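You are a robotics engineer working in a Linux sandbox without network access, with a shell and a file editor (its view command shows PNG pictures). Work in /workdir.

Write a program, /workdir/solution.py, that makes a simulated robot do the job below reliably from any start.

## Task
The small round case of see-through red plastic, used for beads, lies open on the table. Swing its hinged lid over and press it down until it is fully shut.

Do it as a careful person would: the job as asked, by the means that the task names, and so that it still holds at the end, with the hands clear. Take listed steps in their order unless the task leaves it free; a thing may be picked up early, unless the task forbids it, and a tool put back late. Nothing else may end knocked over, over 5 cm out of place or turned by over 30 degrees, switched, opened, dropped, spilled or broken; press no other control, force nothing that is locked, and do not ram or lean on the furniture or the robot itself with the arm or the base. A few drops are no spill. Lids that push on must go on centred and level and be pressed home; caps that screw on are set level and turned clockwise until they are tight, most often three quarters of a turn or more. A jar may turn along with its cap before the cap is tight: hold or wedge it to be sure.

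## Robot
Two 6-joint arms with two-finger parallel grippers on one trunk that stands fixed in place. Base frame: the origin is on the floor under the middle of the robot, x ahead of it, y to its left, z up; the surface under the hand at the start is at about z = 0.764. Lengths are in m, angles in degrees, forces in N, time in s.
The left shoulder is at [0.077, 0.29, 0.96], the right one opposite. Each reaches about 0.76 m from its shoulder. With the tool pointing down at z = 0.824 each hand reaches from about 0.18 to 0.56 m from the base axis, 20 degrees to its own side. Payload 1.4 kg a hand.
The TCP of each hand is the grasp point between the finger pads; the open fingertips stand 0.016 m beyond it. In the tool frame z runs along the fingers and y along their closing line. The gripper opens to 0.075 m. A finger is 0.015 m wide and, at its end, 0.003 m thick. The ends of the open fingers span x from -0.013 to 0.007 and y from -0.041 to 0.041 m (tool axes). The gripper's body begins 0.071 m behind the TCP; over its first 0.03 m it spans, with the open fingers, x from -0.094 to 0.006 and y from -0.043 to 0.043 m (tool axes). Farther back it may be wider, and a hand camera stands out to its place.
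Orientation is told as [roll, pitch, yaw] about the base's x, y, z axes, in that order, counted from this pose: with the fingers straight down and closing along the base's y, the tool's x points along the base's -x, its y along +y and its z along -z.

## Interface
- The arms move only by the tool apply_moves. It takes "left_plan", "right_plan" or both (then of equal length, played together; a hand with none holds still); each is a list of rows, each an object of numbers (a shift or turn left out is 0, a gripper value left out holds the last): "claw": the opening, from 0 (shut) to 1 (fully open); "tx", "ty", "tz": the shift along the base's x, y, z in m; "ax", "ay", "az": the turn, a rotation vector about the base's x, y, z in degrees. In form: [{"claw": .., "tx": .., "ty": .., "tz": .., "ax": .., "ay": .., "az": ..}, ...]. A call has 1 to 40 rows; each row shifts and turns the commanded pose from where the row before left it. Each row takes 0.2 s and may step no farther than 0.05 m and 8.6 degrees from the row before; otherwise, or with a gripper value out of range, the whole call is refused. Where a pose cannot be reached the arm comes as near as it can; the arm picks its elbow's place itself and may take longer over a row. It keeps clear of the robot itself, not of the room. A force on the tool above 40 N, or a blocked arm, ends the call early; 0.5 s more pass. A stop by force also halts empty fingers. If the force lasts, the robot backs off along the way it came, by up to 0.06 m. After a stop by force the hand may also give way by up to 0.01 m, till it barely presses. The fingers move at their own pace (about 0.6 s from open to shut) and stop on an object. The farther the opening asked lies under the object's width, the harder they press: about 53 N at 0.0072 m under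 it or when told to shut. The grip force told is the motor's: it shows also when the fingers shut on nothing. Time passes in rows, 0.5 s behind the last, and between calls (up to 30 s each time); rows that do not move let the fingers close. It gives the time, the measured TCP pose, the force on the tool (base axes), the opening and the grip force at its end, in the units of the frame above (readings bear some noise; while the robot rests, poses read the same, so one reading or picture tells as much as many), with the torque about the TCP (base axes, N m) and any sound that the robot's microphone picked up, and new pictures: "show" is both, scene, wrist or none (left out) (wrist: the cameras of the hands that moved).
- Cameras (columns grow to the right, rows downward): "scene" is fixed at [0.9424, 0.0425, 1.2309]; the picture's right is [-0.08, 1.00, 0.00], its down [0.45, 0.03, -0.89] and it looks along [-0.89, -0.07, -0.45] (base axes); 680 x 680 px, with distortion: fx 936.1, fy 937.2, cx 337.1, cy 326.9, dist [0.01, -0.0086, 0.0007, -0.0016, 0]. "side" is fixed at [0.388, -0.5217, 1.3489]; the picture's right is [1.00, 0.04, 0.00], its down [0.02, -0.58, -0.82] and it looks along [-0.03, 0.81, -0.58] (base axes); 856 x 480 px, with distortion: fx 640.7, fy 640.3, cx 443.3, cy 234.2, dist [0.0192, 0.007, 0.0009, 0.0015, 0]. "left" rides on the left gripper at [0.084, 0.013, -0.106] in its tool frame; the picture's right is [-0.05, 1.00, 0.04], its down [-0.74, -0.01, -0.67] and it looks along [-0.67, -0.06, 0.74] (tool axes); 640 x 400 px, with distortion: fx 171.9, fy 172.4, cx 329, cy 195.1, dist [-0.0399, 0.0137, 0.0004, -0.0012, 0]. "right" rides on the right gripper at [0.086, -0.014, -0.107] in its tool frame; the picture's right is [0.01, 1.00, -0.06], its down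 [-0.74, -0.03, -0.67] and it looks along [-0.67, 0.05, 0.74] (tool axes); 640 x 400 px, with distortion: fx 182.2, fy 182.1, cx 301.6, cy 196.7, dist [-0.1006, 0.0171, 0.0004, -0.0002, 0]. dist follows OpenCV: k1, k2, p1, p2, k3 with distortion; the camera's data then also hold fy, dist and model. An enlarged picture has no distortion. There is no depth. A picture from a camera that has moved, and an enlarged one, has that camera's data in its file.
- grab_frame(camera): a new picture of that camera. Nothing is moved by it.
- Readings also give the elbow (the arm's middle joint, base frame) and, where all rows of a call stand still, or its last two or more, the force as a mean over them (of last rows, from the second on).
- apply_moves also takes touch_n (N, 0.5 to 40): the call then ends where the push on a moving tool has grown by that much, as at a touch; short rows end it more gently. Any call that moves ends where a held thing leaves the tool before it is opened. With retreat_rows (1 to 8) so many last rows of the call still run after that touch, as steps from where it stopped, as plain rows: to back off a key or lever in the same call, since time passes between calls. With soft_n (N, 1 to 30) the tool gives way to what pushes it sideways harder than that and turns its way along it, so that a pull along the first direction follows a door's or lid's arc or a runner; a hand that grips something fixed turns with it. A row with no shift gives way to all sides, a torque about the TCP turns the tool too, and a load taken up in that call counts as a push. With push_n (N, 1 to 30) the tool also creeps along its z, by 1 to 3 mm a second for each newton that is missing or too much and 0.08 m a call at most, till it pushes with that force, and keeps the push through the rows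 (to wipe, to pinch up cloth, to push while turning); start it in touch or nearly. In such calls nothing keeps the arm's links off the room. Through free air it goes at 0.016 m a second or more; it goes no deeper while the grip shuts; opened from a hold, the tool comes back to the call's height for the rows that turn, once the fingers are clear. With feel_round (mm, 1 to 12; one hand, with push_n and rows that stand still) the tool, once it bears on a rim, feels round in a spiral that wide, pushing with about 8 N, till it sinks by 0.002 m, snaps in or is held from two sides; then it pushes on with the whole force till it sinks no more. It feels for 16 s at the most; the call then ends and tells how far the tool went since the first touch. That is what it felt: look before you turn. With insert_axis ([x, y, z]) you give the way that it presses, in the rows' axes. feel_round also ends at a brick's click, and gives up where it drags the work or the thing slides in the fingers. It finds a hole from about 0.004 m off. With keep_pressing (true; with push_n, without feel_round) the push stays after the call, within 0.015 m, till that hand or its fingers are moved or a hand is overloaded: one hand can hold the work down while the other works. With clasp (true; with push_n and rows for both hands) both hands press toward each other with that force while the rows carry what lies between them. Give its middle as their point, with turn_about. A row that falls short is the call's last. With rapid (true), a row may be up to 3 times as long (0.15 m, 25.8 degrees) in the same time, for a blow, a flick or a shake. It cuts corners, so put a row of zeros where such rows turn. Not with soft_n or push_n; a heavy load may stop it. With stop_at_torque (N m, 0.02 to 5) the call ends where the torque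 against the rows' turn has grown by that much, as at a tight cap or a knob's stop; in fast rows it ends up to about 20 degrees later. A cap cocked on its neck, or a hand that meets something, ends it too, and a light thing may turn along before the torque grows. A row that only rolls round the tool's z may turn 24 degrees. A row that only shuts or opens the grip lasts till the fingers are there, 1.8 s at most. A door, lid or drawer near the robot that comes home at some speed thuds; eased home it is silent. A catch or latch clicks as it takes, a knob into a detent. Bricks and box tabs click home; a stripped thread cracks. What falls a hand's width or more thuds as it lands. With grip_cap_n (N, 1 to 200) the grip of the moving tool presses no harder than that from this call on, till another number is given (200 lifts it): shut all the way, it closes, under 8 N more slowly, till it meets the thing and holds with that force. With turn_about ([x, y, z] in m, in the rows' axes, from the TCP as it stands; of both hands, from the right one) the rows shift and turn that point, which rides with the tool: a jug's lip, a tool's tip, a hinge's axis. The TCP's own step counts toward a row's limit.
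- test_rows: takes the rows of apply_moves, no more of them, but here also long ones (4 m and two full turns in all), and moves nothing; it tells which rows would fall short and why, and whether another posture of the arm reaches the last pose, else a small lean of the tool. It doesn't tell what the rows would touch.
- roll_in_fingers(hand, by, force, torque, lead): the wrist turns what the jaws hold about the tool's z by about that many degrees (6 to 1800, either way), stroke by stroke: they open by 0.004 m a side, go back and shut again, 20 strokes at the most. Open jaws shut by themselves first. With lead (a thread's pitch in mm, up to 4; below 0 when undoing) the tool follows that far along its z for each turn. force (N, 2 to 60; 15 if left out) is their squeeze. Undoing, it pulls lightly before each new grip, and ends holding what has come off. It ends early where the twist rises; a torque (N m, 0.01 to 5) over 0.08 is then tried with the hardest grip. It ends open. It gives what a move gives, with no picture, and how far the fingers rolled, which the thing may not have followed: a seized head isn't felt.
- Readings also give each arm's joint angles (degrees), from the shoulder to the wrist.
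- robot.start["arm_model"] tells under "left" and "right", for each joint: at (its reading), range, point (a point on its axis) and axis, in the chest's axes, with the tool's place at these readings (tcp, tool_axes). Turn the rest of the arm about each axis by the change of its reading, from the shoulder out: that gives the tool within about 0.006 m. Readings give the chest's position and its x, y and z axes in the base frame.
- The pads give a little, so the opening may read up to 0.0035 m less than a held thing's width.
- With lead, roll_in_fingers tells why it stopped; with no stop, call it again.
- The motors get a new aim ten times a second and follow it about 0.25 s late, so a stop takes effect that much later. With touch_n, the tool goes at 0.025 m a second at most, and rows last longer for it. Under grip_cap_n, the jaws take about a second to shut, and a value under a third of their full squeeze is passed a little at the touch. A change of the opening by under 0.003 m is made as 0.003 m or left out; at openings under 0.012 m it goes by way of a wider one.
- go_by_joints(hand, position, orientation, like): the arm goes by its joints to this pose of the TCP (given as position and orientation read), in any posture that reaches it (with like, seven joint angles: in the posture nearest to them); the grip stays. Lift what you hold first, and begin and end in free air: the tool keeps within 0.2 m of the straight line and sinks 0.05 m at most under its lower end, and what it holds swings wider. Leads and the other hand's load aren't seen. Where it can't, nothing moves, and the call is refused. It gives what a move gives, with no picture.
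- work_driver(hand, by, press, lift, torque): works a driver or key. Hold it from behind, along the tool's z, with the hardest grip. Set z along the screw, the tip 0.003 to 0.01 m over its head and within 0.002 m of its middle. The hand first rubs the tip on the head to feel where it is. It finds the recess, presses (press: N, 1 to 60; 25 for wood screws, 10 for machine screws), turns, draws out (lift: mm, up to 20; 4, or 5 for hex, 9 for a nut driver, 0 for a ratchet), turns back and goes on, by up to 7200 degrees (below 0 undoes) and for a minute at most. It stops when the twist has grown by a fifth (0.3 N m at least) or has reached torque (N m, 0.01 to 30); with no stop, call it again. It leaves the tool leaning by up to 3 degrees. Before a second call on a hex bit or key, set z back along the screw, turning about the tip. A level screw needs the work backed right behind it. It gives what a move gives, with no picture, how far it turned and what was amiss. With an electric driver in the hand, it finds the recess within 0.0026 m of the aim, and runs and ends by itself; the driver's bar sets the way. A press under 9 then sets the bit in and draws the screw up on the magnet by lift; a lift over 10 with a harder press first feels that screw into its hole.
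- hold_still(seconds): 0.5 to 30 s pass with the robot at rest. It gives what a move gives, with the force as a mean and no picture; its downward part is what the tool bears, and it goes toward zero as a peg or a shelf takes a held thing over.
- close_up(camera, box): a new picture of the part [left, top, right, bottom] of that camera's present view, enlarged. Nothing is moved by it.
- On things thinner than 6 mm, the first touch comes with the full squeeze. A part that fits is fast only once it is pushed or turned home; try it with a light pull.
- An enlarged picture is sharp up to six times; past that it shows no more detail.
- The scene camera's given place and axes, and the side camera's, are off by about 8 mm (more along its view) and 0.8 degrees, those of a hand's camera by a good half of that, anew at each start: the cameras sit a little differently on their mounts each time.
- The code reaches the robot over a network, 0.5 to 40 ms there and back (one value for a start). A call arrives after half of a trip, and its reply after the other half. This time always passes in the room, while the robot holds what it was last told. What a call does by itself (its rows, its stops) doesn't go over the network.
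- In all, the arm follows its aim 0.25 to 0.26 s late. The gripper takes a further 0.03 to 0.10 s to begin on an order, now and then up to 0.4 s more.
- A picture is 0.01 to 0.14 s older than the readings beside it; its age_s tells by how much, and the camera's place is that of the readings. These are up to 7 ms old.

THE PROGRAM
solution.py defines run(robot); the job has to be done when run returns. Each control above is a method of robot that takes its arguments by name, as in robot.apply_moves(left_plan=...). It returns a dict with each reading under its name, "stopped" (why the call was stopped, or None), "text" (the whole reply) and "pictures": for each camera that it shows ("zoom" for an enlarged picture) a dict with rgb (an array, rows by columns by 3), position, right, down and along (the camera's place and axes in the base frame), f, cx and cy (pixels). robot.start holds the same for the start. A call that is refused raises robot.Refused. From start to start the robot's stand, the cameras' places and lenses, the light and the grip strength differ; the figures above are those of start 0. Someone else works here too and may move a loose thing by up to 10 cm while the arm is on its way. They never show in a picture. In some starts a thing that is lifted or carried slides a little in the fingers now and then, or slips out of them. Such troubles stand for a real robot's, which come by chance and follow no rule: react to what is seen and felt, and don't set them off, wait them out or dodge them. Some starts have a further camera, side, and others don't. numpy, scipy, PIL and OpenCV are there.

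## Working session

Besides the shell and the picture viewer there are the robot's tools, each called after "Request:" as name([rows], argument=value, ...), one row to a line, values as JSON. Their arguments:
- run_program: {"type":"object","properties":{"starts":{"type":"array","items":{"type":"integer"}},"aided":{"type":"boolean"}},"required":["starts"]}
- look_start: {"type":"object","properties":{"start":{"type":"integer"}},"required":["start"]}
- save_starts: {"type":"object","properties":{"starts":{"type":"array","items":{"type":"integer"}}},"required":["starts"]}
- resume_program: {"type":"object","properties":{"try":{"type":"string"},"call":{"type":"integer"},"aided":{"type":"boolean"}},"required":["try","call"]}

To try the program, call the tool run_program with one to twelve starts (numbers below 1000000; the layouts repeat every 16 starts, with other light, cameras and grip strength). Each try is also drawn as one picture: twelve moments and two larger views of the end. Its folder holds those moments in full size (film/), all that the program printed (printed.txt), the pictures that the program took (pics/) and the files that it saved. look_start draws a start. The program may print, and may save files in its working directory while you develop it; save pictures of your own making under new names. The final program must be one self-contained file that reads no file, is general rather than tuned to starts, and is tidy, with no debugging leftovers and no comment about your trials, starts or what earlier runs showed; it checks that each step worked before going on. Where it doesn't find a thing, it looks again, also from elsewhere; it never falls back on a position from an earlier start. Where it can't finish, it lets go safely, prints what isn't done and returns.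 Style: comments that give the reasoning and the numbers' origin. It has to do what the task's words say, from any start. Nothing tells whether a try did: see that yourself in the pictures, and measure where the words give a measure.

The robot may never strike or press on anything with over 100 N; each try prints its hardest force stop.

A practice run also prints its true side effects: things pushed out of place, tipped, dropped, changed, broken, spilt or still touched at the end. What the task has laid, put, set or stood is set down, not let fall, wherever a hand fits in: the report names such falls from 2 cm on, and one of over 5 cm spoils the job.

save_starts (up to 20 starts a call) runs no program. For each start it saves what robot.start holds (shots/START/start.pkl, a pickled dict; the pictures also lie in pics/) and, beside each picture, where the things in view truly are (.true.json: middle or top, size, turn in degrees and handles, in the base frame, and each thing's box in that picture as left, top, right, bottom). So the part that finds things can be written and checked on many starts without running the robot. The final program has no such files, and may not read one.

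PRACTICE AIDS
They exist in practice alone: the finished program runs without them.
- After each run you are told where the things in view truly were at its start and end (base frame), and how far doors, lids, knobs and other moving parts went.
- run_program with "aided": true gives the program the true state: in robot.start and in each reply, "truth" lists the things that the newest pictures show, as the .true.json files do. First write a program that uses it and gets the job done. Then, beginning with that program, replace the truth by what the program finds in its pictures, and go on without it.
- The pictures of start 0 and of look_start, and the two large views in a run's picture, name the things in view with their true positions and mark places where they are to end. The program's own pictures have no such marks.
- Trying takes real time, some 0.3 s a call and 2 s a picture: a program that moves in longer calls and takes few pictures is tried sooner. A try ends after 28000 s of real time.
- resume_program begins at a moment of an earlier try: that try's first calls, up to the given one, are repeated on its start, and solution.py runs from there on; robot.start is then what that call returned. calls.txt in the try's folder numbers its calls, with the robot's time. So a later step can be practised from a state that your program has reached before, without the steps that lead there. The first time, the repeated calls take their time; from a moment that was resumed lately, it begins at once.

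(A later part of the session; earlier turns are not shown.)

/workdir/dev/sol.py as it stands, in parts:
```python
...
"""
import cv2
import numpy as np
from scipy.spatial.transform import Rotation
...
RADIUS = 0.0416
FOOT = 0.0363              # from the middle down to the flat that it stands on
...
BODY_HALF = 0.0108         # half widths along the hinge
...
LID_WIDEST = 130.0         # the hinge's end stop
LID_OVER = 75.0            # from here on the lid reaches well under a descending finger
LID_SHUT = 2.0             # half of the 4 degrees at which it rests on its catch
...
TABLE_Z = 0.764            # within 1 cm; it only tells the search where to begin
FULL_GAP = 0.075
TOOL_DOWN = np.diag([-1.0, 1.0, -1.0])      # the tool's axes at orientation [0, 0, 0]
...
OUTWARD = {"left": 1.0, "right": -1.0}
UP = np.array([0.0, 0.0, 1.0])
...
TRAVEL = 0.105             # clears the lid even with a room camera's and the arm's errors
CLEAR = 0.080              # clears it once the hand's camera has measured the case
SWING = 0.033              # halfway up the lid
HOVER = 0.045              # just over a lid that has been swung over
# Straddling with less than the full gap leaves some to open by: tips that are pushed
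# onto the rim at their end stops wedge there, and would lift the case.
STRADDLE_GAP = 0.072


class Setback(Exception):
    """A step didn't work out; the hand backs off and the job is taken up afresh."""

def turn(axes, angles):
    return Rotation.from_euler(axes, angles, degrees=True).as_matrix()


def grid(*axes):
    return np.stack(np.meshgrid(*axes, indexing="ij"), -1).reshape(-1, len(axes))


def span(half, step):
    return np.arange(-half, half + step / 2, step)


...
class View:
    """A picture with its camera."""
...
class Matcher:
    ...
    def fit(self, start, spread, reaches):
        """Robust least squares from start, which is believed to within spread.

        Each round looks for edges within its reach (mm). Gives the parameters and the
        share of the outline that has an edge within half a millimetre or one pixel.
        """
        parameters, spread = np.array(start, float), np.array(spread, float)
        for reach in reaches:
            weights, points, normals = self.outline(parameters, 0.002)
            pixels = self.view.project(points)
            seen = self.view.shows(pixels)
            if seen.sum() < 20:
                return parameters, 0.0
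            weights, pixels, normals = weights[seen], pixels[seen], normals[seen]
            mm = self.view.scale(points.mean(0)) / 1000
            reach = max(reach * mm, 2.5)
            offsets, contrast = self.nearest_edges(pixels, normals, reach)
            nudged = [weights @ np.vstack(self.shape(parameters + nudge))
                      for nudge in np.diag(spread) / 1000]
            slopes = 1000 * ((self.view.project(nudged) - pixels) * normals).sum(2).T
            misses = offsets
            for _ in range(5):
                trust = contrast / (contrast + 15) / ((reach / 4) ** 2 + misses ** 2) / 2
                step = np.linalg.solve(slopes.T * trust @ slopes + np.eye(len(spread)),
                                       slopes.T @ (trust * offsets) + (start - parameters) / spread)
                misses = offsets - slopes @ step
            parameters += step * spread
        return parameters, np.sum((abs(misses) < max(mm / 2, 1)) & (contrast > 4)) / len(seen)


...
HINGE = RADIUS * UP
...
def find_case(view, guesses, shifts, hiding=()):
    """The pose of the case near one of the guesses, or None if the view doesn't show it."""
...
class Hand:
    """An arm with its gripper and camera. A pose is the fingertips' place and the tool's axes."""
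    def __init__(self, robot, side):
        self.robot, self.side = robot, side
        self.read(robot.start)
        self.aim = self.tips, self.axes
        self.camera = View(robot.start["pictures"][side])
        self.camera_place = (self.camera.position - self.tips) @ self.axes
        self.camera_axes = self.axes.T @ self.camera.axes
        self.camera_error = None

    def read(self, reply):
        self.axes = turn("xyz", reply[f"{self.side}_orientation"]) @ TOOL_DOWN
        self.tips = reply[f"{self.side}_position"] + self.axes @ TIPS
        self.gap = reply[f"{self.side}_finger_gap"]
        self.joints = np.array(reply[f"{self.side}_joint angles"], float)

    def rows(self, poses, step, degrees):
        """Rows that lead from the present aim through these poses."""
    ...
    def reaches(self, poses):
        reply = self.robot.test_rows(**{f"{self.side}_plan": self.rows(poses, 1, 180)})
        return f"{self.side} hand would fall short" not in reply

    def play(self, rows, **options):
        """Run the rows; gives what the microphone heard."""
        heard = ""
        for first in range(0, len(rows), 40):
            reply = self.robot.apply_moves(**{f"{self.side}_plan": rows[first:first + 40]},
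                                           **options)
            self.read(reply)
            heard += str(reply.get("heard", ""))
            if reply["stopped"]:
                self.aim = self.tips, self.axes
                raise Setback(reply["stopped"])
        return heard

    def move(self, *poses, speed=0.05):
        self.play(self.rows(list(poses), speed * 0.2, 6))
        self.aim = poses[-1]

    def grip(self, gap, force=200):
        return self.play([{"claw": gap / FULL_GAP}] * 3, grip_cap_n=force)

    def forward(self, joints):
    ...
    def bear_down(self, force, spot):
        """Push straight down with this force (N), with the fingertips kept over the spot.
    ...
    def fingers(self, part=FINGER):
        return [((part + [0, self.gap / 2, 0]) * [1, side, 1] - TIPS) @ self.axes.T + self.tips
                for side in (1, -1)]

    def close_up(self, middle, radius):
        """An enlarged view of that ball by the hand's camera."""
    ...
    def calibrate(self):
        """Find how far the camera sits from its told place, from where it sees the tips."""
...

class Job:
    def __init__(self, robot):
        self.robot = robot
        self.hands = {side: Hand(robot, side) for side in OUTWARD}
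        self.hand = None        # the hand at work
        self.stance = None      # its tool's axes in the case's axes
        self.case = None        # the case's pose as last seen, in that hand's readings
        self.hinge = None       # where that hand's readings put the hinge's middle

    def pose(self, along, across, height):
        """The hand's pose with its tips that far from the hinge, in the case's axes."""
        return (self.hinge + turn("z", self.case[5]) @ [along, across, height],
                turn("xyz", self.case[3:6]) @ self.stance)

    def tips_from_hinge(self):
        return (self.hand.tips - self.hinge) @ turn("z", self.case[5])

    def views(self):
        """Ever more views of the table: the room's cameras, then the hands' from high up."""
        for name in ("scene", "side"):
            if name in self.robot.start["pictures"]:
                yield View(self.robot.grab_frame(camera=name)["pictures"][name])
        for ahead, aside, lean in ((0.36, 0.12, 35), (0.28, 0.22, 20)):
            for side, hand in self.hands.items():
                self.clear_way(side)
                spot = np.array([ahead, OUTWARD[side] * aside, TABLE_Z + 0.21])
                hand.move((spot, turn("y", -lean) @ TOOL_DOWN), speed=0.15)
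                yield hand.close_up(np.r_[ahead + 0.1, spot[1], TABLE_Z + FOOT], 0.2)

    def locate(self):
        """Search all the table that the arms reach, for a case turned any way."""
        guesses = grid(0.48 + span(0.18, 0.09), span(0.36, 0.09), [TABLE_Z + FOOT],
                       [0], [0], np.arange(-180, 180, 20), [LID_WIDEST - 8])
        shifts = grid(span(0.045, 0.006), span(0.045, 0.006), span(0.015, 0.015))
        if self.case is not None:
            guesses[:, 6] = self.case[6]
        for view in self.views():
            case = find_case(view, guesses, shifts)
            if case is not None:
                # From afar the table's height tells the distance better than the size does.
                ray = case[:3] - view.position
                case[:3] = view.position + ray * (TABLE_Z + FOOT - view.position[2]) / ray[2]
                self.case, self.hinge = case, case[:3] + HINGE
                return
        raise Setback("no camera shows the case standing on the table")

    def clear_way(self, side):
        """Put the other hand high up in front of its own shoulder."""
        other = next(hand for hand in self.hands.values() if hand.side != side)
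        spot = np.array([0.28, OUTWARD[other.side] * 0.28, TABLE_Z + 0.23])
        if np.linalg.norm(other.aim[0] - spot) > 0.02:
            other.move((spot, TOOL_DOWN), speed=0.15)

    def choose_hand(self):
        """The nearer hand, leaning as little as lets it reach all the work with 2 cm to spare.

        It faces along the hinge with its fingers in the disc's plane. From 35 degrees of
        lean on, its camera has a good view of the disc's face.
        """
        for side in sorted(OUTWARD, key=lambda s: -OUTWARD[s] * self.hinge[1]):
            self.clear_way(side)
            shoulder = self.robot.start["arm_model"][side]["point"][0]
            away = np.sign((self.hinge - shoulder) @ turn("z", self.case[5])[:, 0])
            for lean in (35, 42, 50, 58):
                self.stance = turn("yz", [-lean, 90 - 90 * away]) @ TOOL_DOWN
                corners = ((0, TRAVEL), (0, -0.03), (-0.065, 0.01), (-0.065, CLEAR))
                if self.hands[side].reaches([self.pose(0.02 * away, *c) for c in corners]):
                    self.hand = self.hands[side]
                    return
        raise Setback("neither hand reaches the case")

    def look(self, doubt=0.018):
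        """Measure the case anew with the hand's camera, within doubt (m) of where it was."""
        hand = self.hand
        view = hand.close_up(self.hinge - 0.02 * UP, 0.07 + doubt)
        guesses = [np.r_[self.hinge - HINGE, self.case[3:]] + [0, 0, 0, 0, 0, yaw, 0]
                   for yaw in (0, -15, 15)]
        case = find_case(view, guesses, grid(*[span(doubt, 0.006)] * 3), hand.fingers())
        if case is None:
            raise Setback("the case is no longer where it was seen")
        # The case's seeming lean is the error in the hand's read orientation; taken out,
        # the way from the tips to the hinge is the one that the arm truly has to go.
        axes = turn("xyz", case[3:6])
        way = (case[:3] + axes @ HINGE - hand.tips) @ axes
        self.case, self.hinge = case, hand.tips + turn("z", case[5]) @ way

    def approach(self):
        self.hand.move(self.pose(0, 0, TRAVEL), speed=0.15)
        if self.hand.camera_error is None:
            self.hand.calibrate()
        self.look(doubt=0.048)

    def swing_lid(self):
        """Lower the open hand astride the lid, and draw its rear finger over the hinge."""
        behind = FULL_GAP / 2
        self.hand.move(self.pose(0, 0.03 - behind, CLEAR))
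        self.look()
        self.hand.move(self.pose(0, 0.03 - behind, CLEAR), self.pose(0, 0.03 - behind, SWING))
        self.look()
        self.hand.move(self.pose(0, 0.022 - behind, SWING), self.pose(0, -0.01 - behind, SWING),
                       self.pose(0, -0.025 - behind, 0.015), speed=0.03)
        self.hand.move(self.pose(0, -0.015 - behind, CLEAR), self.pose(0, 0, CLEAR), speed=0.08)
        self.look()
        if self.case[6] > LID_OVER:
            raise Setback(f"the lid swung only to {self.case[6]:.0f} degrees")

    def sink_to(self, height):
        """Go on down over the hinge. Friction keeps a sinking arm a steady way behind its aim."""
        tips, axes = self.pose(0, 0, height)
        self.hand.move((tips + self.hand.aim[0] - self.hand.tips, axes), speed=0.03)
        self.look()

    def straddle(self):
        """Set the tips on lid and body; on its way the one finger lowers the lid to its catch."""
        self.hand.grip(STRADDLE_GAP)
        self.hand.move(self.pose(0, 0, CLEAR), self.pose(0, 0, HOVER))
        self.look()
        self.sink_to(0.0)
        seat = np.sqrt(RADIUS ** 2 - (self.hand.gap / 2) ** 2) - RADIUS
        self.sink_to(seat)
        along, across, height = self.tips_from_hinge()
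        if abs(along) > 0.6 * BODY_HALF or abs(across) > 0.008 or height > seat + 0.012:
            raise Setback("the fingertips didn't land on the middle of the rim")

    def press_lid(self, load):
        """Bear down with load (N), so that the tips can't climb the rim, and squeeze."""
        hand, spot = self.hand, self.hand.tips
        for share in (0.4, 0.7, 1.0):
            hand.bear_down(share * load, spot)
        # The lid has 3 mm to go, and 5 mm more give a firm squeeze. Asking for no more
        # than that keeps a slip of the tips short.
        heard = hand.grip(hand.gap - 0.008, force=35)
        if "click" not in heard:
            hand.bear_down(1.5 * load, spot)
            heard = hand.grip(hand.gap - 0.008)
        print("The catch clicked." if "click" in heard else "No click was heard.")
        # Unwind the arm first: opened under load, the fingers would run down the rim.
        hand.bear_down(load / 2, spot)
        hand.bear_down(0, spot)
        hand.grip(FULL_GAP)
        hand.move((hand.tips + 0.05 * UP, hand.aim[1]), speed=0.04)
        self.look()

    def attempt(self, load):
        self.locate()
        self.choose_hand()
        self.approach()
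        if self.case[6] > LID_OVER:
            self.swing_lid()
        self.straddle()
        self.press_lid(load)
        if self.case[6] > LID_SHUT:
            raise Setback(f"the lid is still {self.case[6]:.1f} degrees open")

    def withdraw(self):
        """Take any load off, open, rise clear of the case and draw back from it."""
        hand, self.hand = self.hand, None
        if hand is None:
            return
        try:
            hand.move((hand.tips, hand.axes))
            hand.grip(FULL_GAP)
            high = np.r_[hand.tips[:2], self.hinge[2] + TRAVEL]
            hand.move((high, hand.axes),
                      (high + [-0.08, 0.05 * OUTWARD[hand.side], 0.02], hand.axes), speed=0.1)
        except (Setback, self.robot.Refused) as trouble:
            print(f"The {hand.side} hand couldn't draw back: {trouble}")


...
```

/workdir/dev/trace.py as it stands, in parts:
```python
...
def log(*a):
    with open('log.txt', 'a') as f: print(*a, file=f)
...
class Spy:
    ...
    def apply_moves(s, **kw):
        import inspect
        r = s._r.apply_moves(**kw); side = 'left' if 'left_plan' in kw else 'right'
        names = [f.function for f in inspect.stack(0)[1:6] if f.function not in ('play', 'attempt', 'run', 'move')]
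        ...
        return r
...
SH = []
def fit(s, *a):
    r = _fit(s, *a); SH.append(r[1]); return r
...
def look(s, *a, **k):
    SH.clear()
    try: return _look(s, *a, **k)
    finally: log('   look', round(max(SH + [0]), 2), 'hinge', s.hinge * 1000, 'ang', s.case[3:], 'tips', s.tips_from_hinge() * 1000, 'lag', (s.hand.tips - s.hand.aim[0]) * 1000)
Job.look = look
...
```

View /workdir/dev/m.png

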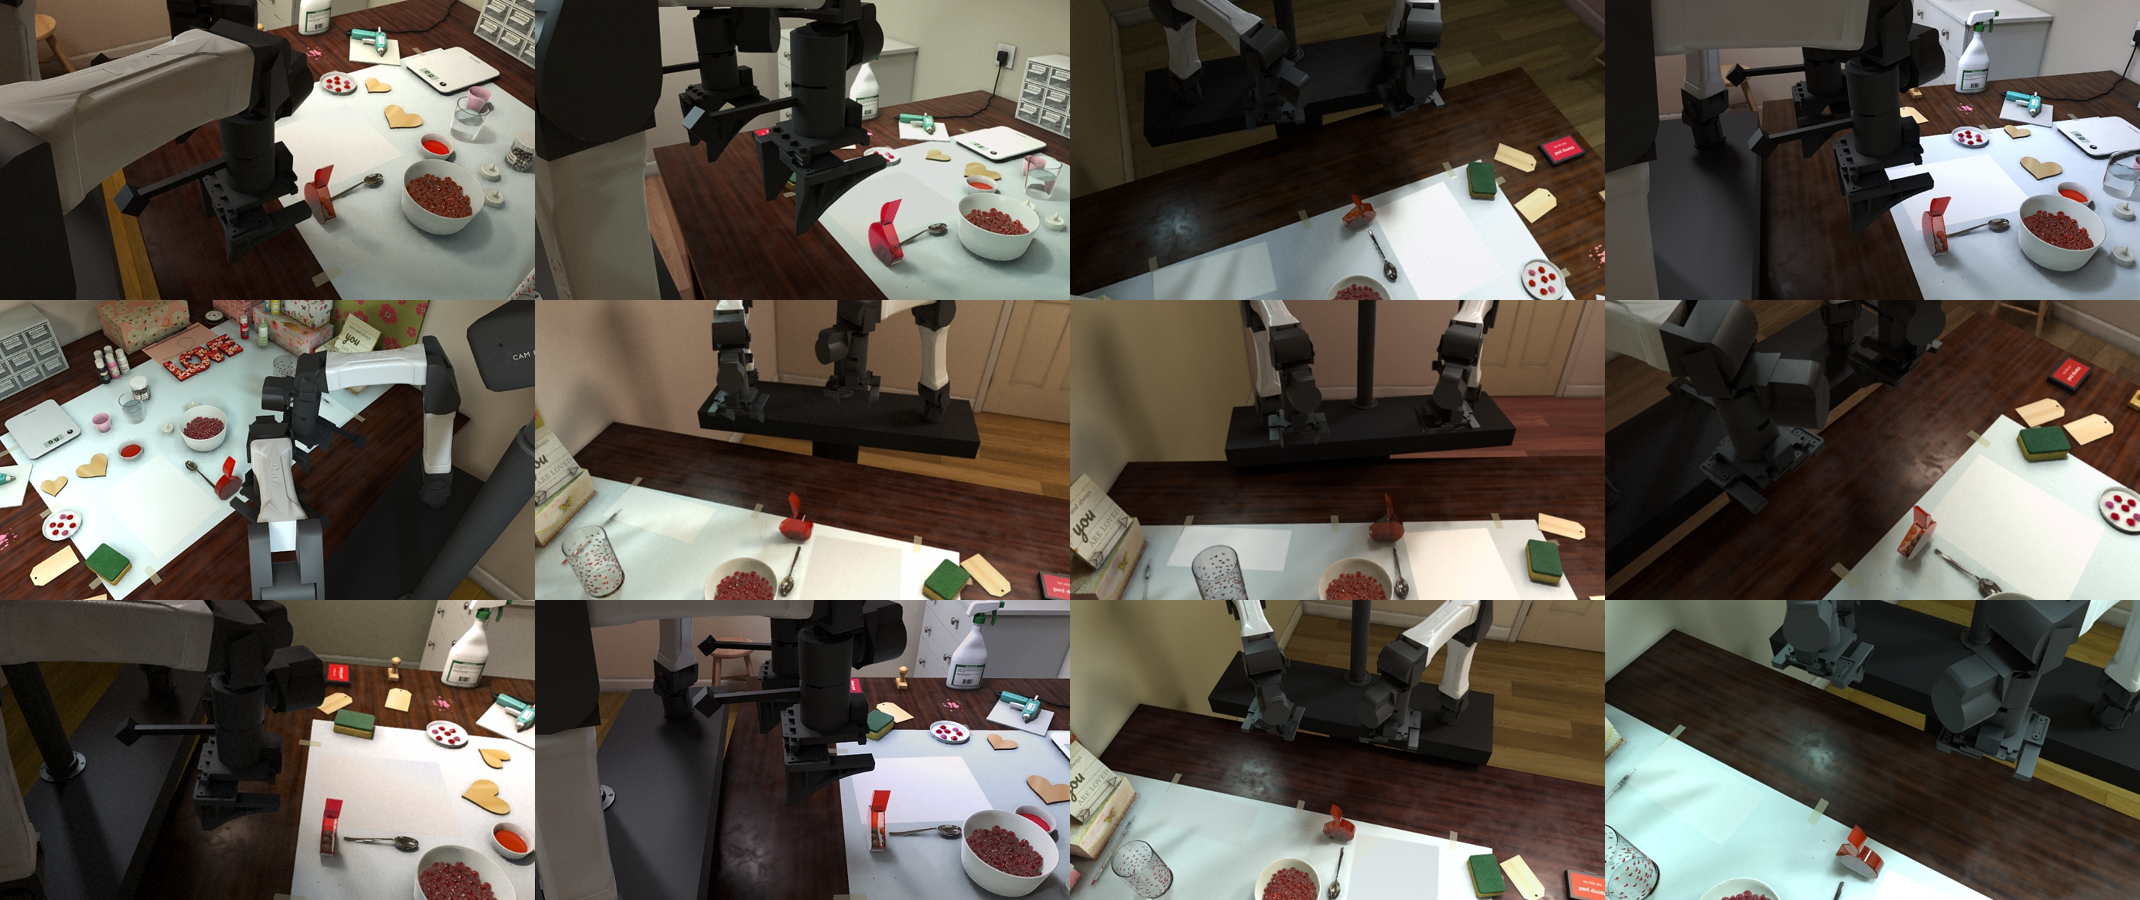

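```bash
cd /workdir && cp dev/sol.py dev/sol_v1.py && python - <<'E'
s=open('dev/sol.py').read()
def rep(a,b,n=1):
    global s
    assert s.count(a)==n,(a,s.count(a))
    s=s.replace(a,b)
rep('import cv2\n','import itertools\n\nimport cv2\n')
rep('''SWING = 0.033              # halfway up the lid
''','')
rep('''# Straddling with less than the full gap leaves some to open by: tips that are pushed
# onto the rim at their end stops wedge there, and would lift the case.
STRADDLE_GAP = 0.072
''','''SEAT = np.sqrt(RADIUS ** 2 - (FULL_GAP / 2) ** 2) - RADIUS      # open tips on the shut rim
# The way of the finger that swings the lid, as (behind, over) the hinge. Met lower than
# about 0.033, the lid doesn't turn in its hinge but rolls the case; the way keeps midway
# between that and the lid's top, as friction leaves the arm up to 0.008 off its aim.
SWING = ((0.03, 0.054), (0.0, 0.05), (-0.012, 0.046), (-0.022, 0.036), (-0.022, 0.012))
# Steps of the squeeze as (load in N, gap). The grip can't step by less than 0.003, and the
# load grows with the squeeze, which would else drive the tips up the round rim.
PRESS = ((8, 0.0715), (10, 0.068), (15, 0.0645))
''')
rep('''def turn(axes''','''class LostHold(Setback):
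    """The squeeze has vanished; the robot has stopped and taken its load off."""


def turn(axes''')
rep('''        Each round looks for edges within its reach (mm). Gives the parameters and the
        share of the outline that has an edge within half a millimetre or one pixel.
''','''        Each round looks for edges within its reach (mm). Gives the parameters and the
        share of the outline that has an edge within half a millimetre or one pixel; up
        to a third of it may lie outside the picture without counting against the fit.
''')
rep('''        return parameters, np.sum((abs(misses) < max(mm / 2, 1)) & (contrast > 4)) / len(seen)
''','''        met = (abs(misses) < max(mm / 2, 1)) & (contrast > 4)
        return parameters, met.sum() / max(seen.sum(), len(seen) * 2 / 3)
''')
rep('''        self.camera_error = None

''','''        self.camera_error = None
        self.clicked = False

''')
rep('''        self.joints = np.array(reply''','''        self.squeeze = reply[f"{self.side}_finger_force"]
        self.joints = np.array(reply''')
a=s.index('    def play(self'); b=s.index('    def move(self')
s=s[:a]+'''    def play(self, rows):
        for first in range(0, len(rows), 40):
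            reply = self.robot.apply_moves(**{f"{self.side}_plan": rows[first:first + 40]})
            self.read(reply)
            self.clicked |= "click" in str(reply.get("heard"))
            stopped = reply["stopped"]
            if stopped:
                self.aim = self.tips, self.axes
                raise (LostHold if "left the tool" in stopped else Setback)(stopped)

'''+s[b:]
rep('''    def grip(self, gap, force=200):
        return self.play([{"claw": gap / FULL_GAP}] * 3, grip_cap_n=force)
''','''    def grip(self, gap):
        """Three rows outlast the 0.5 s that the gripper may take to begin."""
        self.play([{"claw": min(gap / FULL_GAP, 1.0)}] * 3)
''')
a=s.index('class Job:')
s=s[:a]+'''class Job:
    def __init__(self, robot):
        self.robot = robot
        self.hands = {side: Hand(robot, side) for side in OUTWARD}
        # Each search goes on with the next outlook, so that a misleading one isn't repeated.
        self.outlooks = [(name,) for name in ("scene", "side") if name in robot.start["pictures"]]
        self.outlooks += [(side, *post) for post in ((0.36, 0.12, 35), (0.28, 0.22, 20))
                          for side in OUTWARD]
        self.next_outlooks = itertools.cycle(self.outlooks)
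        self.hand = None        # the hand at work
        self.facing = None      # +1 or -1: its fingers point along the case's x, or against it
        self.lean = None        # of its fingers from straight down (degrees)
        self.case = None        # the case's pose as last seen; None while it is to be found
        self.hinge = None       # where the hand's readings put the hinge's middle
        self.measured = None    # the last pose that a close look gave

    def pose(self, back, across, height):
        """The hand's pose with its tips that far back from, across and over the hinge."""
        return (self.hinge + turn("z", self.case[5]) @ [-self.facing * back, across, height],
                turn("xyz", self.case[3:6]) @ turn("yz", [-self.lean, 90 - 90 * self.facing])
                @ TOOL_DOWN)

    def tips_from_hinge(self):
        return (self.hand.tips - self.hinge) @ turn("z", self.case[5])

    def overview(self, camera, ahead=None, aside=None, lean=None):
        """A view of the table by one of the room's cameras, or by a hand's from high up."""
        if camera not in self.hands:
            return View(self.robot.grab_frame(camera=camera)["pictures"][camera])
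        self.clear_way(camera)
        spot = np.array([ahead, OUTWARD[camera] * aside, TABLE_Z + 0.21])
        self.hands[camera].move((spot, turn("y", -lean) @ TOOL_DOWN), speed=0.15)
        return self.hands[camera].close_up(np.r_[ahead + 0.1, spot[1], TABLE_Z + FOOT], 0.2)

    def locate(self):
        """Search all the table that the arms reach, for a case turned any way."""
        yaws, lid = np.arange(-180, 180, 20), LID_WIDEST - 8
        if self.measured is not None:
            # A nearly shut case looks alike from both ends, so its last heading decides.
            yaws, lid = self.measured[5] + span(80, 20), self.measured[6]
        guesses = grid(0.48 + span(0.18, 0.09), span(0.36, 0.09), [TABLE_Z + FOOT],
                       [0], [0], yaws, [lid])
        shifts = grid(span(0.045, 0.006), span(0.045, 0.006), span(0.015, 0.015))
        for outlook in itertools.islice(self.next_outlooks, len(self.outlooks)):
            view = self.overview(*outlook)
            case = find_case(view, guesses, shifts)
            if case is not None:
                # From afar the table's height tells the distance better than the size does.
                ray = case[:3] - view.position
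                case[:3] = view.position + ray * (TABLE_Z + FOOT - view.position[2]) / ray[2]
                case[3:5] = 0
                self.case, self.hinge = case, case[:3] + HINGE
                return
        raise Setback("no camera shows the case standing on the table")

    def clear_way(self, side):
        """Put the other hand high up in front of its own shoulder."""
        other = next(hand for hand in self.hands.values() if hand.side != side)
        spot = np.array([0.28, OUTWARD[other.side] * 0.28, TABLE_Z + 0.23])
        if np.linalg.norm(other.aim[0] - spot) > 0.02:
            other.move((spot, TOOL_DOWN), speed=0.15)

    def choose_hand(self):
        """The nearer hand, leaning as little as lets it reach all the work with 1 cm to spare.

        It faces along the hinge with its fingers in the disc's plane. From 35 degrees of
        lean on, its camera has a good view of the disc's face.
        """
        for side in sorted(OUTWARD, key=lambda s: -OUTWARD[s] * self.hinge[1]):
            self.clear_way(side)
            shoulder = self.robot.start["arm_model"][side]["point"][0]
            self.facing = np.sign((self.hinge - shoulder) @ turn("z", self.case[5])[:, 0])
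            for self.lean in (35, 42, 50, 58):
                corners = ((0, CLEAR), (0, SEAT - 0.01), (-0.065, 0.01), (-0.065, CLEAR))
                if self.hands[side].reaches([self.pose(-0.01, *c) for c in corners]):
                    self.hand = self.hands[side]
                    return
        self.case = None
        raise Setback("neither hand reaches the case")

    def look(self, doubt=0.018):
        """Measure the case anew with the hand's camera, within doubt (m) of where it was."""
        hand = self.hand
        view = hand.close_up(self.hinge - 0.02 * UP, 0.07 + doubt)
        # Against a dark ground a far camera misses the lid, and may mistake the mouth's end.
        ends = (0, 180) if self.measured is None else (0,)
        guesses = [np.r_[self.hinge - HINGE, self.case[3:]] + [0, 0, 0, 0, 0, end + yaw, 0]
                   for end in ends for yaw in (0, -15, 15)]
        case = find_case(view, guesses, grid(*[span(doubt, 0.006)] * 3), hand.fingers())
        self.case = case
        if case is None:
            raise Setback("the case is no longer where it was seen")
        # The case's seeming lean is the error in the hand's read orientation; taken out,
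        # the way from the tips to the hinge is the one that the arm truly has to go.
        axes = turn("xyz", case[3:6])
        way = (case[:3] + axes @ HINGE - hand.tips) @ axes
        self.measured, self.hinge = case, hand.tips + turn("z", case[5]) @ way

    def approach(self):
        """Stop short of the case: from right over it the hand's camera would look past it."""
        self.hand.move(self.pose(0.09, 0, TRAVEL), speed=0.15)
        if self.hand.camera_error is None:
            self.hand.calibrate()
        self.look(doubt=0.048)

    def swing_lid(self):
        """Lower the open hand astride the lid, and draw its rear finger over the hinge."""
        way = np.array(SWING) - [FULL_GAP / 2, 0]
        self.hand.move(self.pose(0, way[0, 0], CLEAR), self.pose(0, *way[0]), speed=0.08)
        self.look()
        self.hand.move(*[self.pose(0, *point) for point in way], speed=0.025)
        self.hand.move(self.pose(0, way[-1, 0], CLEAR), self.pose(0.03, 0, CLEAR), speed=0.08)
        self.look()
        if self.case[6] > LID_OVER:
            raise Setback(f"the lid swung only to {self.case[6]:.0f} degrees")

    def hover(self):
        self.hand.move(self.pose(0, 0, CLEAR), self.pose(0, 0, HOVER))
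        self.look()

    def sink_to(self, height):
        """Go on down over the hinge. Friction keeps a sinking arm a steady way behind its aim."""
        tips, axes = self.pose(0, 0, height)
        self.hand.move((tips + self.hand.aim[0] - self.hand.tips, axes), speed=0.03)
        self.look()

    def straddle(self):
        """Set the tips on lid and body; on its way the one finger lowers the lid to its catch."""
        self.sink_to(0.0)
        self.sink_to(SEAT)
        along, across, height = self.tips_from_hinge()
        if abs(along) > 0.6 * BODY_HALF or abs(across) > 0.008 or height > SEAT + 0.012:
            raise Setback("the fingertips didn't land on the middle of the rim")

    def press_lid(self):
        """Bear down and squeeze until the catch has clicked and the lid is firmly home."""
        hand, spot = self.hand, self.hand.tips
        hand.clicked = False
        try:
            for load in (3, 6):
                hand.bear_down(load, spot)
            for load, gap in PRESS:
                hand.bear_down(load, spot)
                hand.grip(gap)
                if hand.clicked and hand.squeeze > load:
                    break
            # Slacken the grip but don't open it yet: under load, open fingers would run
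            # down the rim and wedge on it.
            hand.grip(hand.gap)
            for load in (5, 0):
                hand.bear_down(load, spot)
        except LostHold:
            pass        # the lid's snap can do that; the next look tells
        print("The catch clicked." if hand.clicked else "No click was heard.")
        hand.grip(FULL_GAP)
        hand.move((hand.tips + 0.05 * UP, hand.aim[1]), speed=0.04)
        self.look()

    def attempt(self):
        if self.case is None:
            self.locate()
        self.choose_hand()
        self.approach()
        if self.case[6] > LID_OVER:
            self.swing_lid()
        self.hover()
        if self.case[6] > LID_SHUT:
            self.straddle()
            self.press_lid()
        if self.case[6] > LID_SHUT:
            raise Setback(f"the lid is still {self.case[6]:.1f} degrees open")

    def withdraw(self):
        """Take any load off, open, rise clear of the case and draw back from it."""
        hand, self.hand = self.hand, None
        if hand is None:
            return
        try:
            hand.move((hand.tips, hand.axes))
            hand.grip(FULL_GAP)
            high = np.r_[hand.tips[:2], self.hinge[2] + TRAVEL]
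            hand.move((high, hand.axes),
                      (high + [-0.08, 0.05 * OUTWARD[hand.side], 0.02], hand.axes), speed=0.1)
        except (Setback, self.robot.Refused) as trouble:
            print(f"The {hand.side} hand couldn't draw back: {trouble}")


def run(robot):
    job = Job(robot)
    for _ in range(6):
        try:
            job.attempt()
        except (Setback, robot.Refused) as trouble:
            print(f"Setback: {trouble}")
            job.withdraw()
        else:
            job.withdraw()
            print(f"Done: the lid is shut (seen at {job.case[6]:.1f} degrees).")
            return
    print("Not done: the lid of the bead case was not seen to be shut.")
'''
open('dev/sol.py','w').write(s)
t=open('dev/trace.py').read()
t=t.replace("""    finally: log('   look', round(max(SH + [0]), 2), 'hinge'""","""    finally: log('   look FAILED', np.round(SH, 2)) if s.case is None else log('   look', round(max(SH + [0]), 2), 'lean', s.lean, 'hinge'""")
open('dev/trace.py','w').write(t)
E
cat dev/sol.py dev/trace.py > solution.py; python -c "import solution"; python dev/tloc.py $(seq 0 15)
```

```text
0 | 0.83/0.00 [-13   3   4] [-17   2   0] [-1 -1] 2s | 0.85/0.68 [  6 -21  20] [10 -2  0] [-187 -132] 3s
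1 | 0.95/0.00 [10 -6 -7] [26  9 10] [0 1] 3s | 0.81/0.51 [  5  17 -14] [-6  1 10] [2 2] 3s
2 | 0.91/0.00 [-19   7  -1] [-4 15 11] [0 0] 3s | 0.95/0.53 [8 4 8] [ 5  1 11] [ 1 -1] 3s
3 | 0.93/0.00 [-3 -9 -4] [-1 -8 -2] [ 0 -1] 3s | 0.81/0.63 [ 1 -6  1] [-1 -6 -2] [-1  1] 3s
4 | 0.90/0.00 [-6  5 10] [-16   3   4] [-1  0] 2s | 0.90/0.68 [-1  6 -3] [-4 -1  4] [ 2 -1] 3s
5 | 0.83/0.42 [-16   4  -3] [ 8  4 11] [-1 -2] 3s | 0.78/0.65 [ 2 12  0] [-4  2 11] [2 0] 3s
6 | 0.85/0.57 [4 0 7] [-3  1  3] [-2 -1] 3s | 0.95/0.74 [ 5 -2 -9] [-1  3  3] [0 0] 3s
7 | 0.78/0.54 [-13  12 -16] [  4 -14   7] [-1 -1] 3s | 0.92/0.00 [-19 -13  -7] [ -6 -11   7] [-1  0] 3s
8 | 0.82/0.00 [-2 -1 10] [-17 -11   1] [-1  0] 2s | 0.95/0.62 [-7  5 -4] [-3  4  1] [ 0 -3] 3s
9 | 0.88/0.00 [ 5 -5 -7] [ 6 -4 -5] [ 0 -1] 3s | 0.87/0.55 [ 1  1 -7] [ 1  0 -5] [-1 -7] 2s
10 | 0.91/0.42 [ -4   3 -13] [17 11  3] [-1 -1] 2s | 0.95/0.69 [  5   7 -20] [  2 -11   3] [1 3] 3s
11 | 0.77/0.00 [ 3 14 -1] [20 12  9] [-2 -1] 3s | 0.94/0.63 [-7  8 -9] [5 5 9] [-1 -3] 3s
12 | 0.92/0.00 [ 5 -5  1] [16 -4  8] [0 0] 2s | 0.85/0.53 [ 2 19 -3] [-1  9  8] [-5 -4] 3s
13 | 0.77/0.00 [-7 -5  4] [-19  -5  -3] [-2 -2] 2s | 0.88/0.64 [-5 -7 -4] [-4 -7 -3] [0 3] 3s
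14 | 0.90/0.00 [ -6   5 -13] [ 6  7 -1] [-1 -1] 2s | 0.91/0.62 [  9  18 -16] [ 5  3 -1] [-5 -3] 3s
15 | 0.91/0.00 [ -7   0 -14] [  8 -20  -1] [1 1] 3s | 0.89/0.36 [ 2 -4 12] [-3 -7 -1] [0 9] 2s
```

Request:
run_program(starts=[17,18,22,25,26,31], aided=true)

```text
start 17: the program ran to its end; ended at 43 s after 32 calls; force stops 0; side effects: none; picture: runs/008_start17/film.png
truly, at the start (base frame, m): bead case lid middle [0.541, 0.012, 0.864], turned to 130.0 degrees (shut 0.0, open 130.0); round bead case middle [0.541, 0.01, 0.793], turned -89.0 degrees; wooden bead middle [0.541, -0.006, 0.765], turned -79.0 degrees; white paper sheet middle [0.653, 0.172, 0.754], its own corners [[0.506, 0.27, 0.754], [0.521, 0.055, 0.754], [0.8, 0.074, 0.754], [0.784, 0.29, 0.754]], 100% lying open; teaspoon middle [0.64, 0.032, 0.761], turned 3.0 degrees; sponge middle [0.585, 0.346, 0.77]; white paper strip middle [0.568, -0.364, 0.754], its own corners [[0.512, -0.224, 0.754], [0.498, -0.499, 0.754], [0.623, -0.505, 0.754], [0.637, -0.23, 0.754]], 100% lying open
truly, at the end (base frame, m): bead case lid middle [0.545, -0.021, 0.813], turned to -0.0 degrees (shut 0.0, open 130.0); round bead case middle [0.543, 0.004, 0.793], turned -86.0 degrees; wooden bead middle [0.544, -0.012, 0.765], turned -51.0 degrees; teaspoon middle [0.64, 0.032, 0.761], turned 3.0 degrees; white paper sheet middle [0.653, 0.172, 0.754], its own corners [[0.506, 0.27, 0.754], [0.521, 0.055, 0.754], [0.8, 0.074, 0.754], [0.784, 0.29, 0.754]], 100% lying open; gem bowl middle [0.748, -0.083, 0.793], turned -110.0 degrees; sponge middle [0.585, 0.346, 0.77]; white paper strip middle [0.568, -0.364, 0.754], its own corners [[0.512, -0.224, 0.754], [0.498, -0.499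, 0.754], [0.623, -0.505, 0.754], [0.637, -0.23, 0.754]], 100% lying open
truly, parts that move: bead case lid turns from 0 (shut) to 130 (open) degrees: 130 at the start, -0 to 130 on the way, -0 at the end
The catch clicked.
Done: the lid is shut (seen at -0.5 degrees).

start 18: the program ran to its end; ended at 42 s after 32 calls; force stops 0; side effects: none; picture: runs/008_start18/film.png
truly, at the start (base frame, m): bead case lid middle [0.542, -0.078, 0.863], turned to 121.1 degrees (shut 0.0, open 130.0); round bead case middle [0.543, -0.075, 0.792], turned -96.0 degrees; white paper strip middle [0.523, -0.45, 0.753], its own corners [[0.486, -0.303, 0.753], [0.438, -0.574, 0.753], [0.561, -0.596, 0.753], [0.609, -0.325, 0.753]], 100% lying open; sponge middle [0.561, 0.259, 0.769]
truly, at the end (base frame, m): bead case lid middle [0.541, -0.1, 0.812], turned to -0.0 degrees (shut 0.0, open 130.0); round bead case middle [0.542, -0.075, 0.792], turned -94.0 degrees; teaspoon middle [0.644, -0.065, 0.76], turned -4.0 degrees; gem bowl middle [0.744, -0.16, 0.792], turned -101.0 degrees; white paper sheet middle [0.674, 0.072, 0.753], its own corners [[0.54, 0.188, 0.753], [0.529, -0.028, 0.753], [0.807, -0.043, 0.753], [0.819, 0.173, 0.753]], 100% lying open; sponge middle [0.561, 0.259, 0.769]; white paper strip middle [0.523, -0.45, 0.753], its own corners [[0.486, -0.303, 0.753], [0.438, -0.574, 0.753], [0.561, -0.596, 0.753], [0.609, -0.325, 0.753]], 100% lying open; plywood gift tag middle [0.598, 0.408, 0.755], turned -50.0 degrees
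truly, parts that move: bead case lid turns from 0 (shut) to 130 (open) degrees: 121.1 at the start, -0 to 121.1 on the way, -0 at the end
The catch clicked.
Done: the lid is shut (seen at -0.1 degrees).

start 22: the program ran to its end; ended at 44 s after 32 calls; force stops 0; side effects: none; picture: runs/008_start22/film.png
truly, at the start (base frame, m): bead case lid middle [0.514, -0.025, 0.87], turned to 115.0 degrees (shut 0.0, open 130.0); round bead case middle [0.514, -0.018, 0.8], turned -96.0 degrees; white paper sheet middle [0.645, 0.13, 0.761], its own corners [[0.511, 0.244, 0.761], [0.5, 0.029, 0.761], [0.779, 0.015, 0.761], [0.789, 0.231, 0.761]], 100% lying open; teaspoon middle [0.616, -0.008, 0.768], turned -4.0 degrees; white paper strip middle [0.497, -0.392, 0.761], its own corners [[0.456, -0.247, 0.761], [0.415, -0.519, 0.761], [0.539, -0.537, 0.761], [0.579, -0.265, 0.761]], 100% lying open; sponge middle [0.586, 0.336, 0.777]
truly, at the end (base frame, m): bead case lid middle [0.512, -0.043, 0.82], turned to -0.0 degrees (shut 0.0, open 130.0); round bead case middle [0.514, -0.018, 0.8], turned -95.0 degrees; teaspoon middle [0.616, -0.008, 0.768], turned -4.0 degrees; gem bowl middle [0.714, -0.117, 0.8], turned -77.0 degrees; white paper sheet middle [0.645, 0.13, 0.761], its own corners [[0.511, 0.244, 0.761], [0.5, 0.029, 0.761], [0.779, 0.015, 0.761], [0.789, 0.231, 0.761]], 100% lying open; sponge middle [0.586, 0.336, 0.777]; plywood gift tag middle [0.54, 0.446, 0.763], turned -124.0 degrees; white paper strip middle [0.497, -0.392, 0.761], its own corners [[0.456, -0.247, 0.761], [0.415, -0.519, 0.761], [0.539, -0.537, 0.761], [0.579, -0.265, 0.761]], 100% lying open; LED tea light middle [0.831, -0.066, 0.779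], turned -58.0 degrees
truly, parts that move: bead case lid turns from 0 (shut) to 130 (open) degrees: 115 at the start, -0 to 115 on the way, -0 at the end
The catch clicked.
Done: the lid is shut (seen at 0.2 degrees).

start 25: the program ran to its end; ended at 42 s after 32 calls; force stops 0; side effects: none; picture: runs/008_start25/film.png
truly, at the start (base frame, m): bead case lid middle [0.501, 0.043, 0.879], turned to 130.0 degrees (shut 0.0, open 130.0); round bead case middle [0.501, 0.042, 0.808], turned -90.0 degrees; white paper strip middle [0.52, -0.333, 0.769], its own corners [[0.468, -0.192, 0.769], [0.448, -0.466, 0.769], [0.573, -0.475, 0.769], [0.593, -0.201, 0.769]], 100% lying open; white paper sheet middle [0.617, 0.202, 0.769], its own corners [[0.472, 0.303, 0.769], [0.483, 0.087, 0.769], [0.762, 0.101, 0.769], [0.751, 0.316, 0.769]], 100% lying open; teaspoon middle [0.601, 0.062, 0.776], turned 2.0 degrees; sponge middle [0.563, 0.407, 0.785]
truly, at the end (base frame, m): bead case lid middle [0.5, 0.019, 0.828], turned to -0.0 degrees (shut 0.0, open 130.0); round bead case middle [0.5, 0.044, 0.808], turned -90.0 degrees; teaspoon middle [0.601, 0.062, 0.776], turned 2.0 degrees; white paper sheet middle [0.617, 0.202, 0.769], its own corners [[0.472, 0.303, 0.769], [0.483, 0.087, 0.769], [0.762, 0.101, 0.769], [0.751, 0.316, 0.769]], 100% lying open; white paper strip middle [0.52, -0.333, 0.769], its own corners [[0.468, -0.192, 0.769], [0.448, -0.466, 0.769], [0.573, -0.475, 0.769], [0.593, -0.201, 0.769]], 100% lying open; gem bowl middle [0.721, -0.009, 0.808], turned -90.0 degrees; sponge middle [0.563, 0.407, 0.785]; string art plaque middle [0.579, -0.589, 0.927], turned 173.0 degrees; paint brush middle [0.578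, -0.502, 0.773], turned 6.0 degrees; paint dish middle [0.807, 0.1, 0.782], turned -57.0 degrees
truly, parts that move: bead case lid turns from 0 (shut) to 130 (open) degrees: 130 at the start, -0 to 130 on the way, -0 at the end
The catch clicked.
Done: the lid is shut (seen at -0.2 degrees).

start 26: the program ran to its end; ended at 35 s after 27 calls; force stops 0; side effects: none; picture: runs/008_start26/film.png
truly, at the start (base frame, m): bead case lid middle [0.474, -0.049, 0.871], turned to 125.0 degrees (shut 0.0, open 130.0); round bead case middle [0.474, -0.048, 0.8], turned -93.0 degrees; wooden bead middle [0.474, -0.064, 0.772], turned -83.0 degrees; white paper sheet middle [0.597, 0.106, 0.761], its own corners [[0.457, 0.214, 0.761], [0.458, -0.002, 0.761], [0.737, -0.002, 0.761], [0.736, 0.214, 0.761]], 100% lying open; sponge middle [0.542, 0.32, 0.778]; teaspoon middle [0.575, -0.033, 0.768], turned -1.0 degrees; white paper strip middle [0.476, -0.424, 0.761], its own corners [[0.43, -0.28, 0.761], [0.398, -0.553, 0.761], [0.522, -0.568, 0.761], [0.554, -0.295, 0.761]], 100% lying open; gem bowl middle [0.679, -0.158, 0.801], turned -65.0 degrees; plywood gift tag middle [0.495, 0.434, 0.763], turned -135.0 degrees
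truly, at the end (base frame, m): bead case lid middle [0.476, -0.071, 0.82], turned to -0.0 degrees (shut 0.0, open 130.0); round bead case middle [0.476, -0.046, 0.8], turned -89.0 degrees; wooden bead middle [0.477, -0.062, 0.772], turned -95.0 degrees; teaspoon middle [0.575, -0.033, 0.768], turned -1.0 degrees; sponge middle [0.542, 0.32, 0.778]; gem bowl middle [0.679, -0.158, 0.801], turned -65.0 degrees; plywood gift tag middle [0.495, 0.434, 0.763], turned -135.0 degrees; white paper sheet middle [0.597, 0.106, 0.761], its own corners [[0.457, 0.214, 0.761], [0.458, -0.002, 0.761], [0.737, -0.002, 0.761], [0.736, 0.214, 0.761]], 100% lying open; white paper strip middle [0.476, -0.424, 0.761], its own corners [[0.43, -0.28, 0.761], [0.398, -0.553, 0.761], [0.522, -0.568, 0.761], [0.554, -0.295, 0.761]], 100% lying open; ink pad lid middle [0.508, 0.576, 0.778], turned to -0.0 degrees (shut 0.0, open 180.0); ink pad middle [0.509, 0.576, 0.768], turned -93.0 degrees; heart print vase middle [0.679, -0.393, 0.834], turned -93.0 degrees
truly, parts that move: bead case lid turns from 0 (shut) to 130 (open) degrees: 125 at the start, -0 to 125 on the way, -0 at the end; ink pad lid turns from 0 (shut) to 180 (open) degrees: -0 at the start, -0 to -0 on the way, -0 at the end
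The catch clicked.
Done: the lid is shut (seen at -0.2 degrees).

start 31: the program ran to its end; ended at 44 s after 32 calls; force stops 0; side effects: none; picture: runs/008_start31/film.png
truly, at the start (base frame, m): bead case lid middle [0.512, -0.012, 0.875], turned to 130.0 degrees (shut 0.0, open 130.0); round bead case middle [0.512, -0.014, 0.804], turned -92.0 degrees; white paper strip middle [0.519, -0.389, 0.766], its own corners [[0.468, -0.247, 0.766], [0.445, -0.521, 0.766], [0.57, -0.531, 0.766], [0.593, -0.257, 0.766]], 100% lying open; sponge middle [0.542, 0.331, 0.782]; white paper sheet middle [0.632, 0.143, 0.766], its own corners [[0.49, 0.248, 0.766], [0.495, 0.032, 0.766], [0.774, 0.038, 0.766], [0.769, 0.254, 0.766]], 100% lying open; teaspoon middle [0.619, -0.018, 0.772], turned 8.0 degrees
truly, at the end (base frame, m): bead case lid middle [0.512, -0.039, 0.824], turned to -0.0 degrees (shut 0.0, open 130.0); round bead case middle [0.512, -0.014, 0.804], turned -90.0 degrees; teaspoon middle [0.619, -0.018, 0.772], turned 8.0 degrees; gem bowl middle [0.698, -0.119, 0.805], turned -62.0 degrees; sponge middle [0.542, 0.331, 0.782]; white paper sheet middle [0.632, 0.143, 0.766], its own corners [[0.49, 0.248, 0.766], [0.495, 0.032, 0.766], [0.774, 0.038, 0.766], [0.769, 0.254, 0.766]], 100% lying open; plywood gift tag middle [0.496, 0.469, 0.767], turned -110.0 degrees; white paper strip middle [0.519, -0.389, 0.766], its own corners [[0.468, -0.247, 0.766], [0.445, -0.521, 0.766], [0.57, -0.531, 0.766], [0.593, -0.257, 0.766]], 100% lying open; LED tea light middle [0.806, -0.054, 0.783], turned -121.0 degrees; heart print vase middle [0.713, -0.349, 0.838], turned -83.0 degrees
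truly, parts that move: bead case lid turns from 0 (shut) to 130 (open) degrees: 130 at the start, -0 to 130 on the way, -0 at the end
The catch clicked.
Done: the lid is shut (seen at 0.5 degrees).
```

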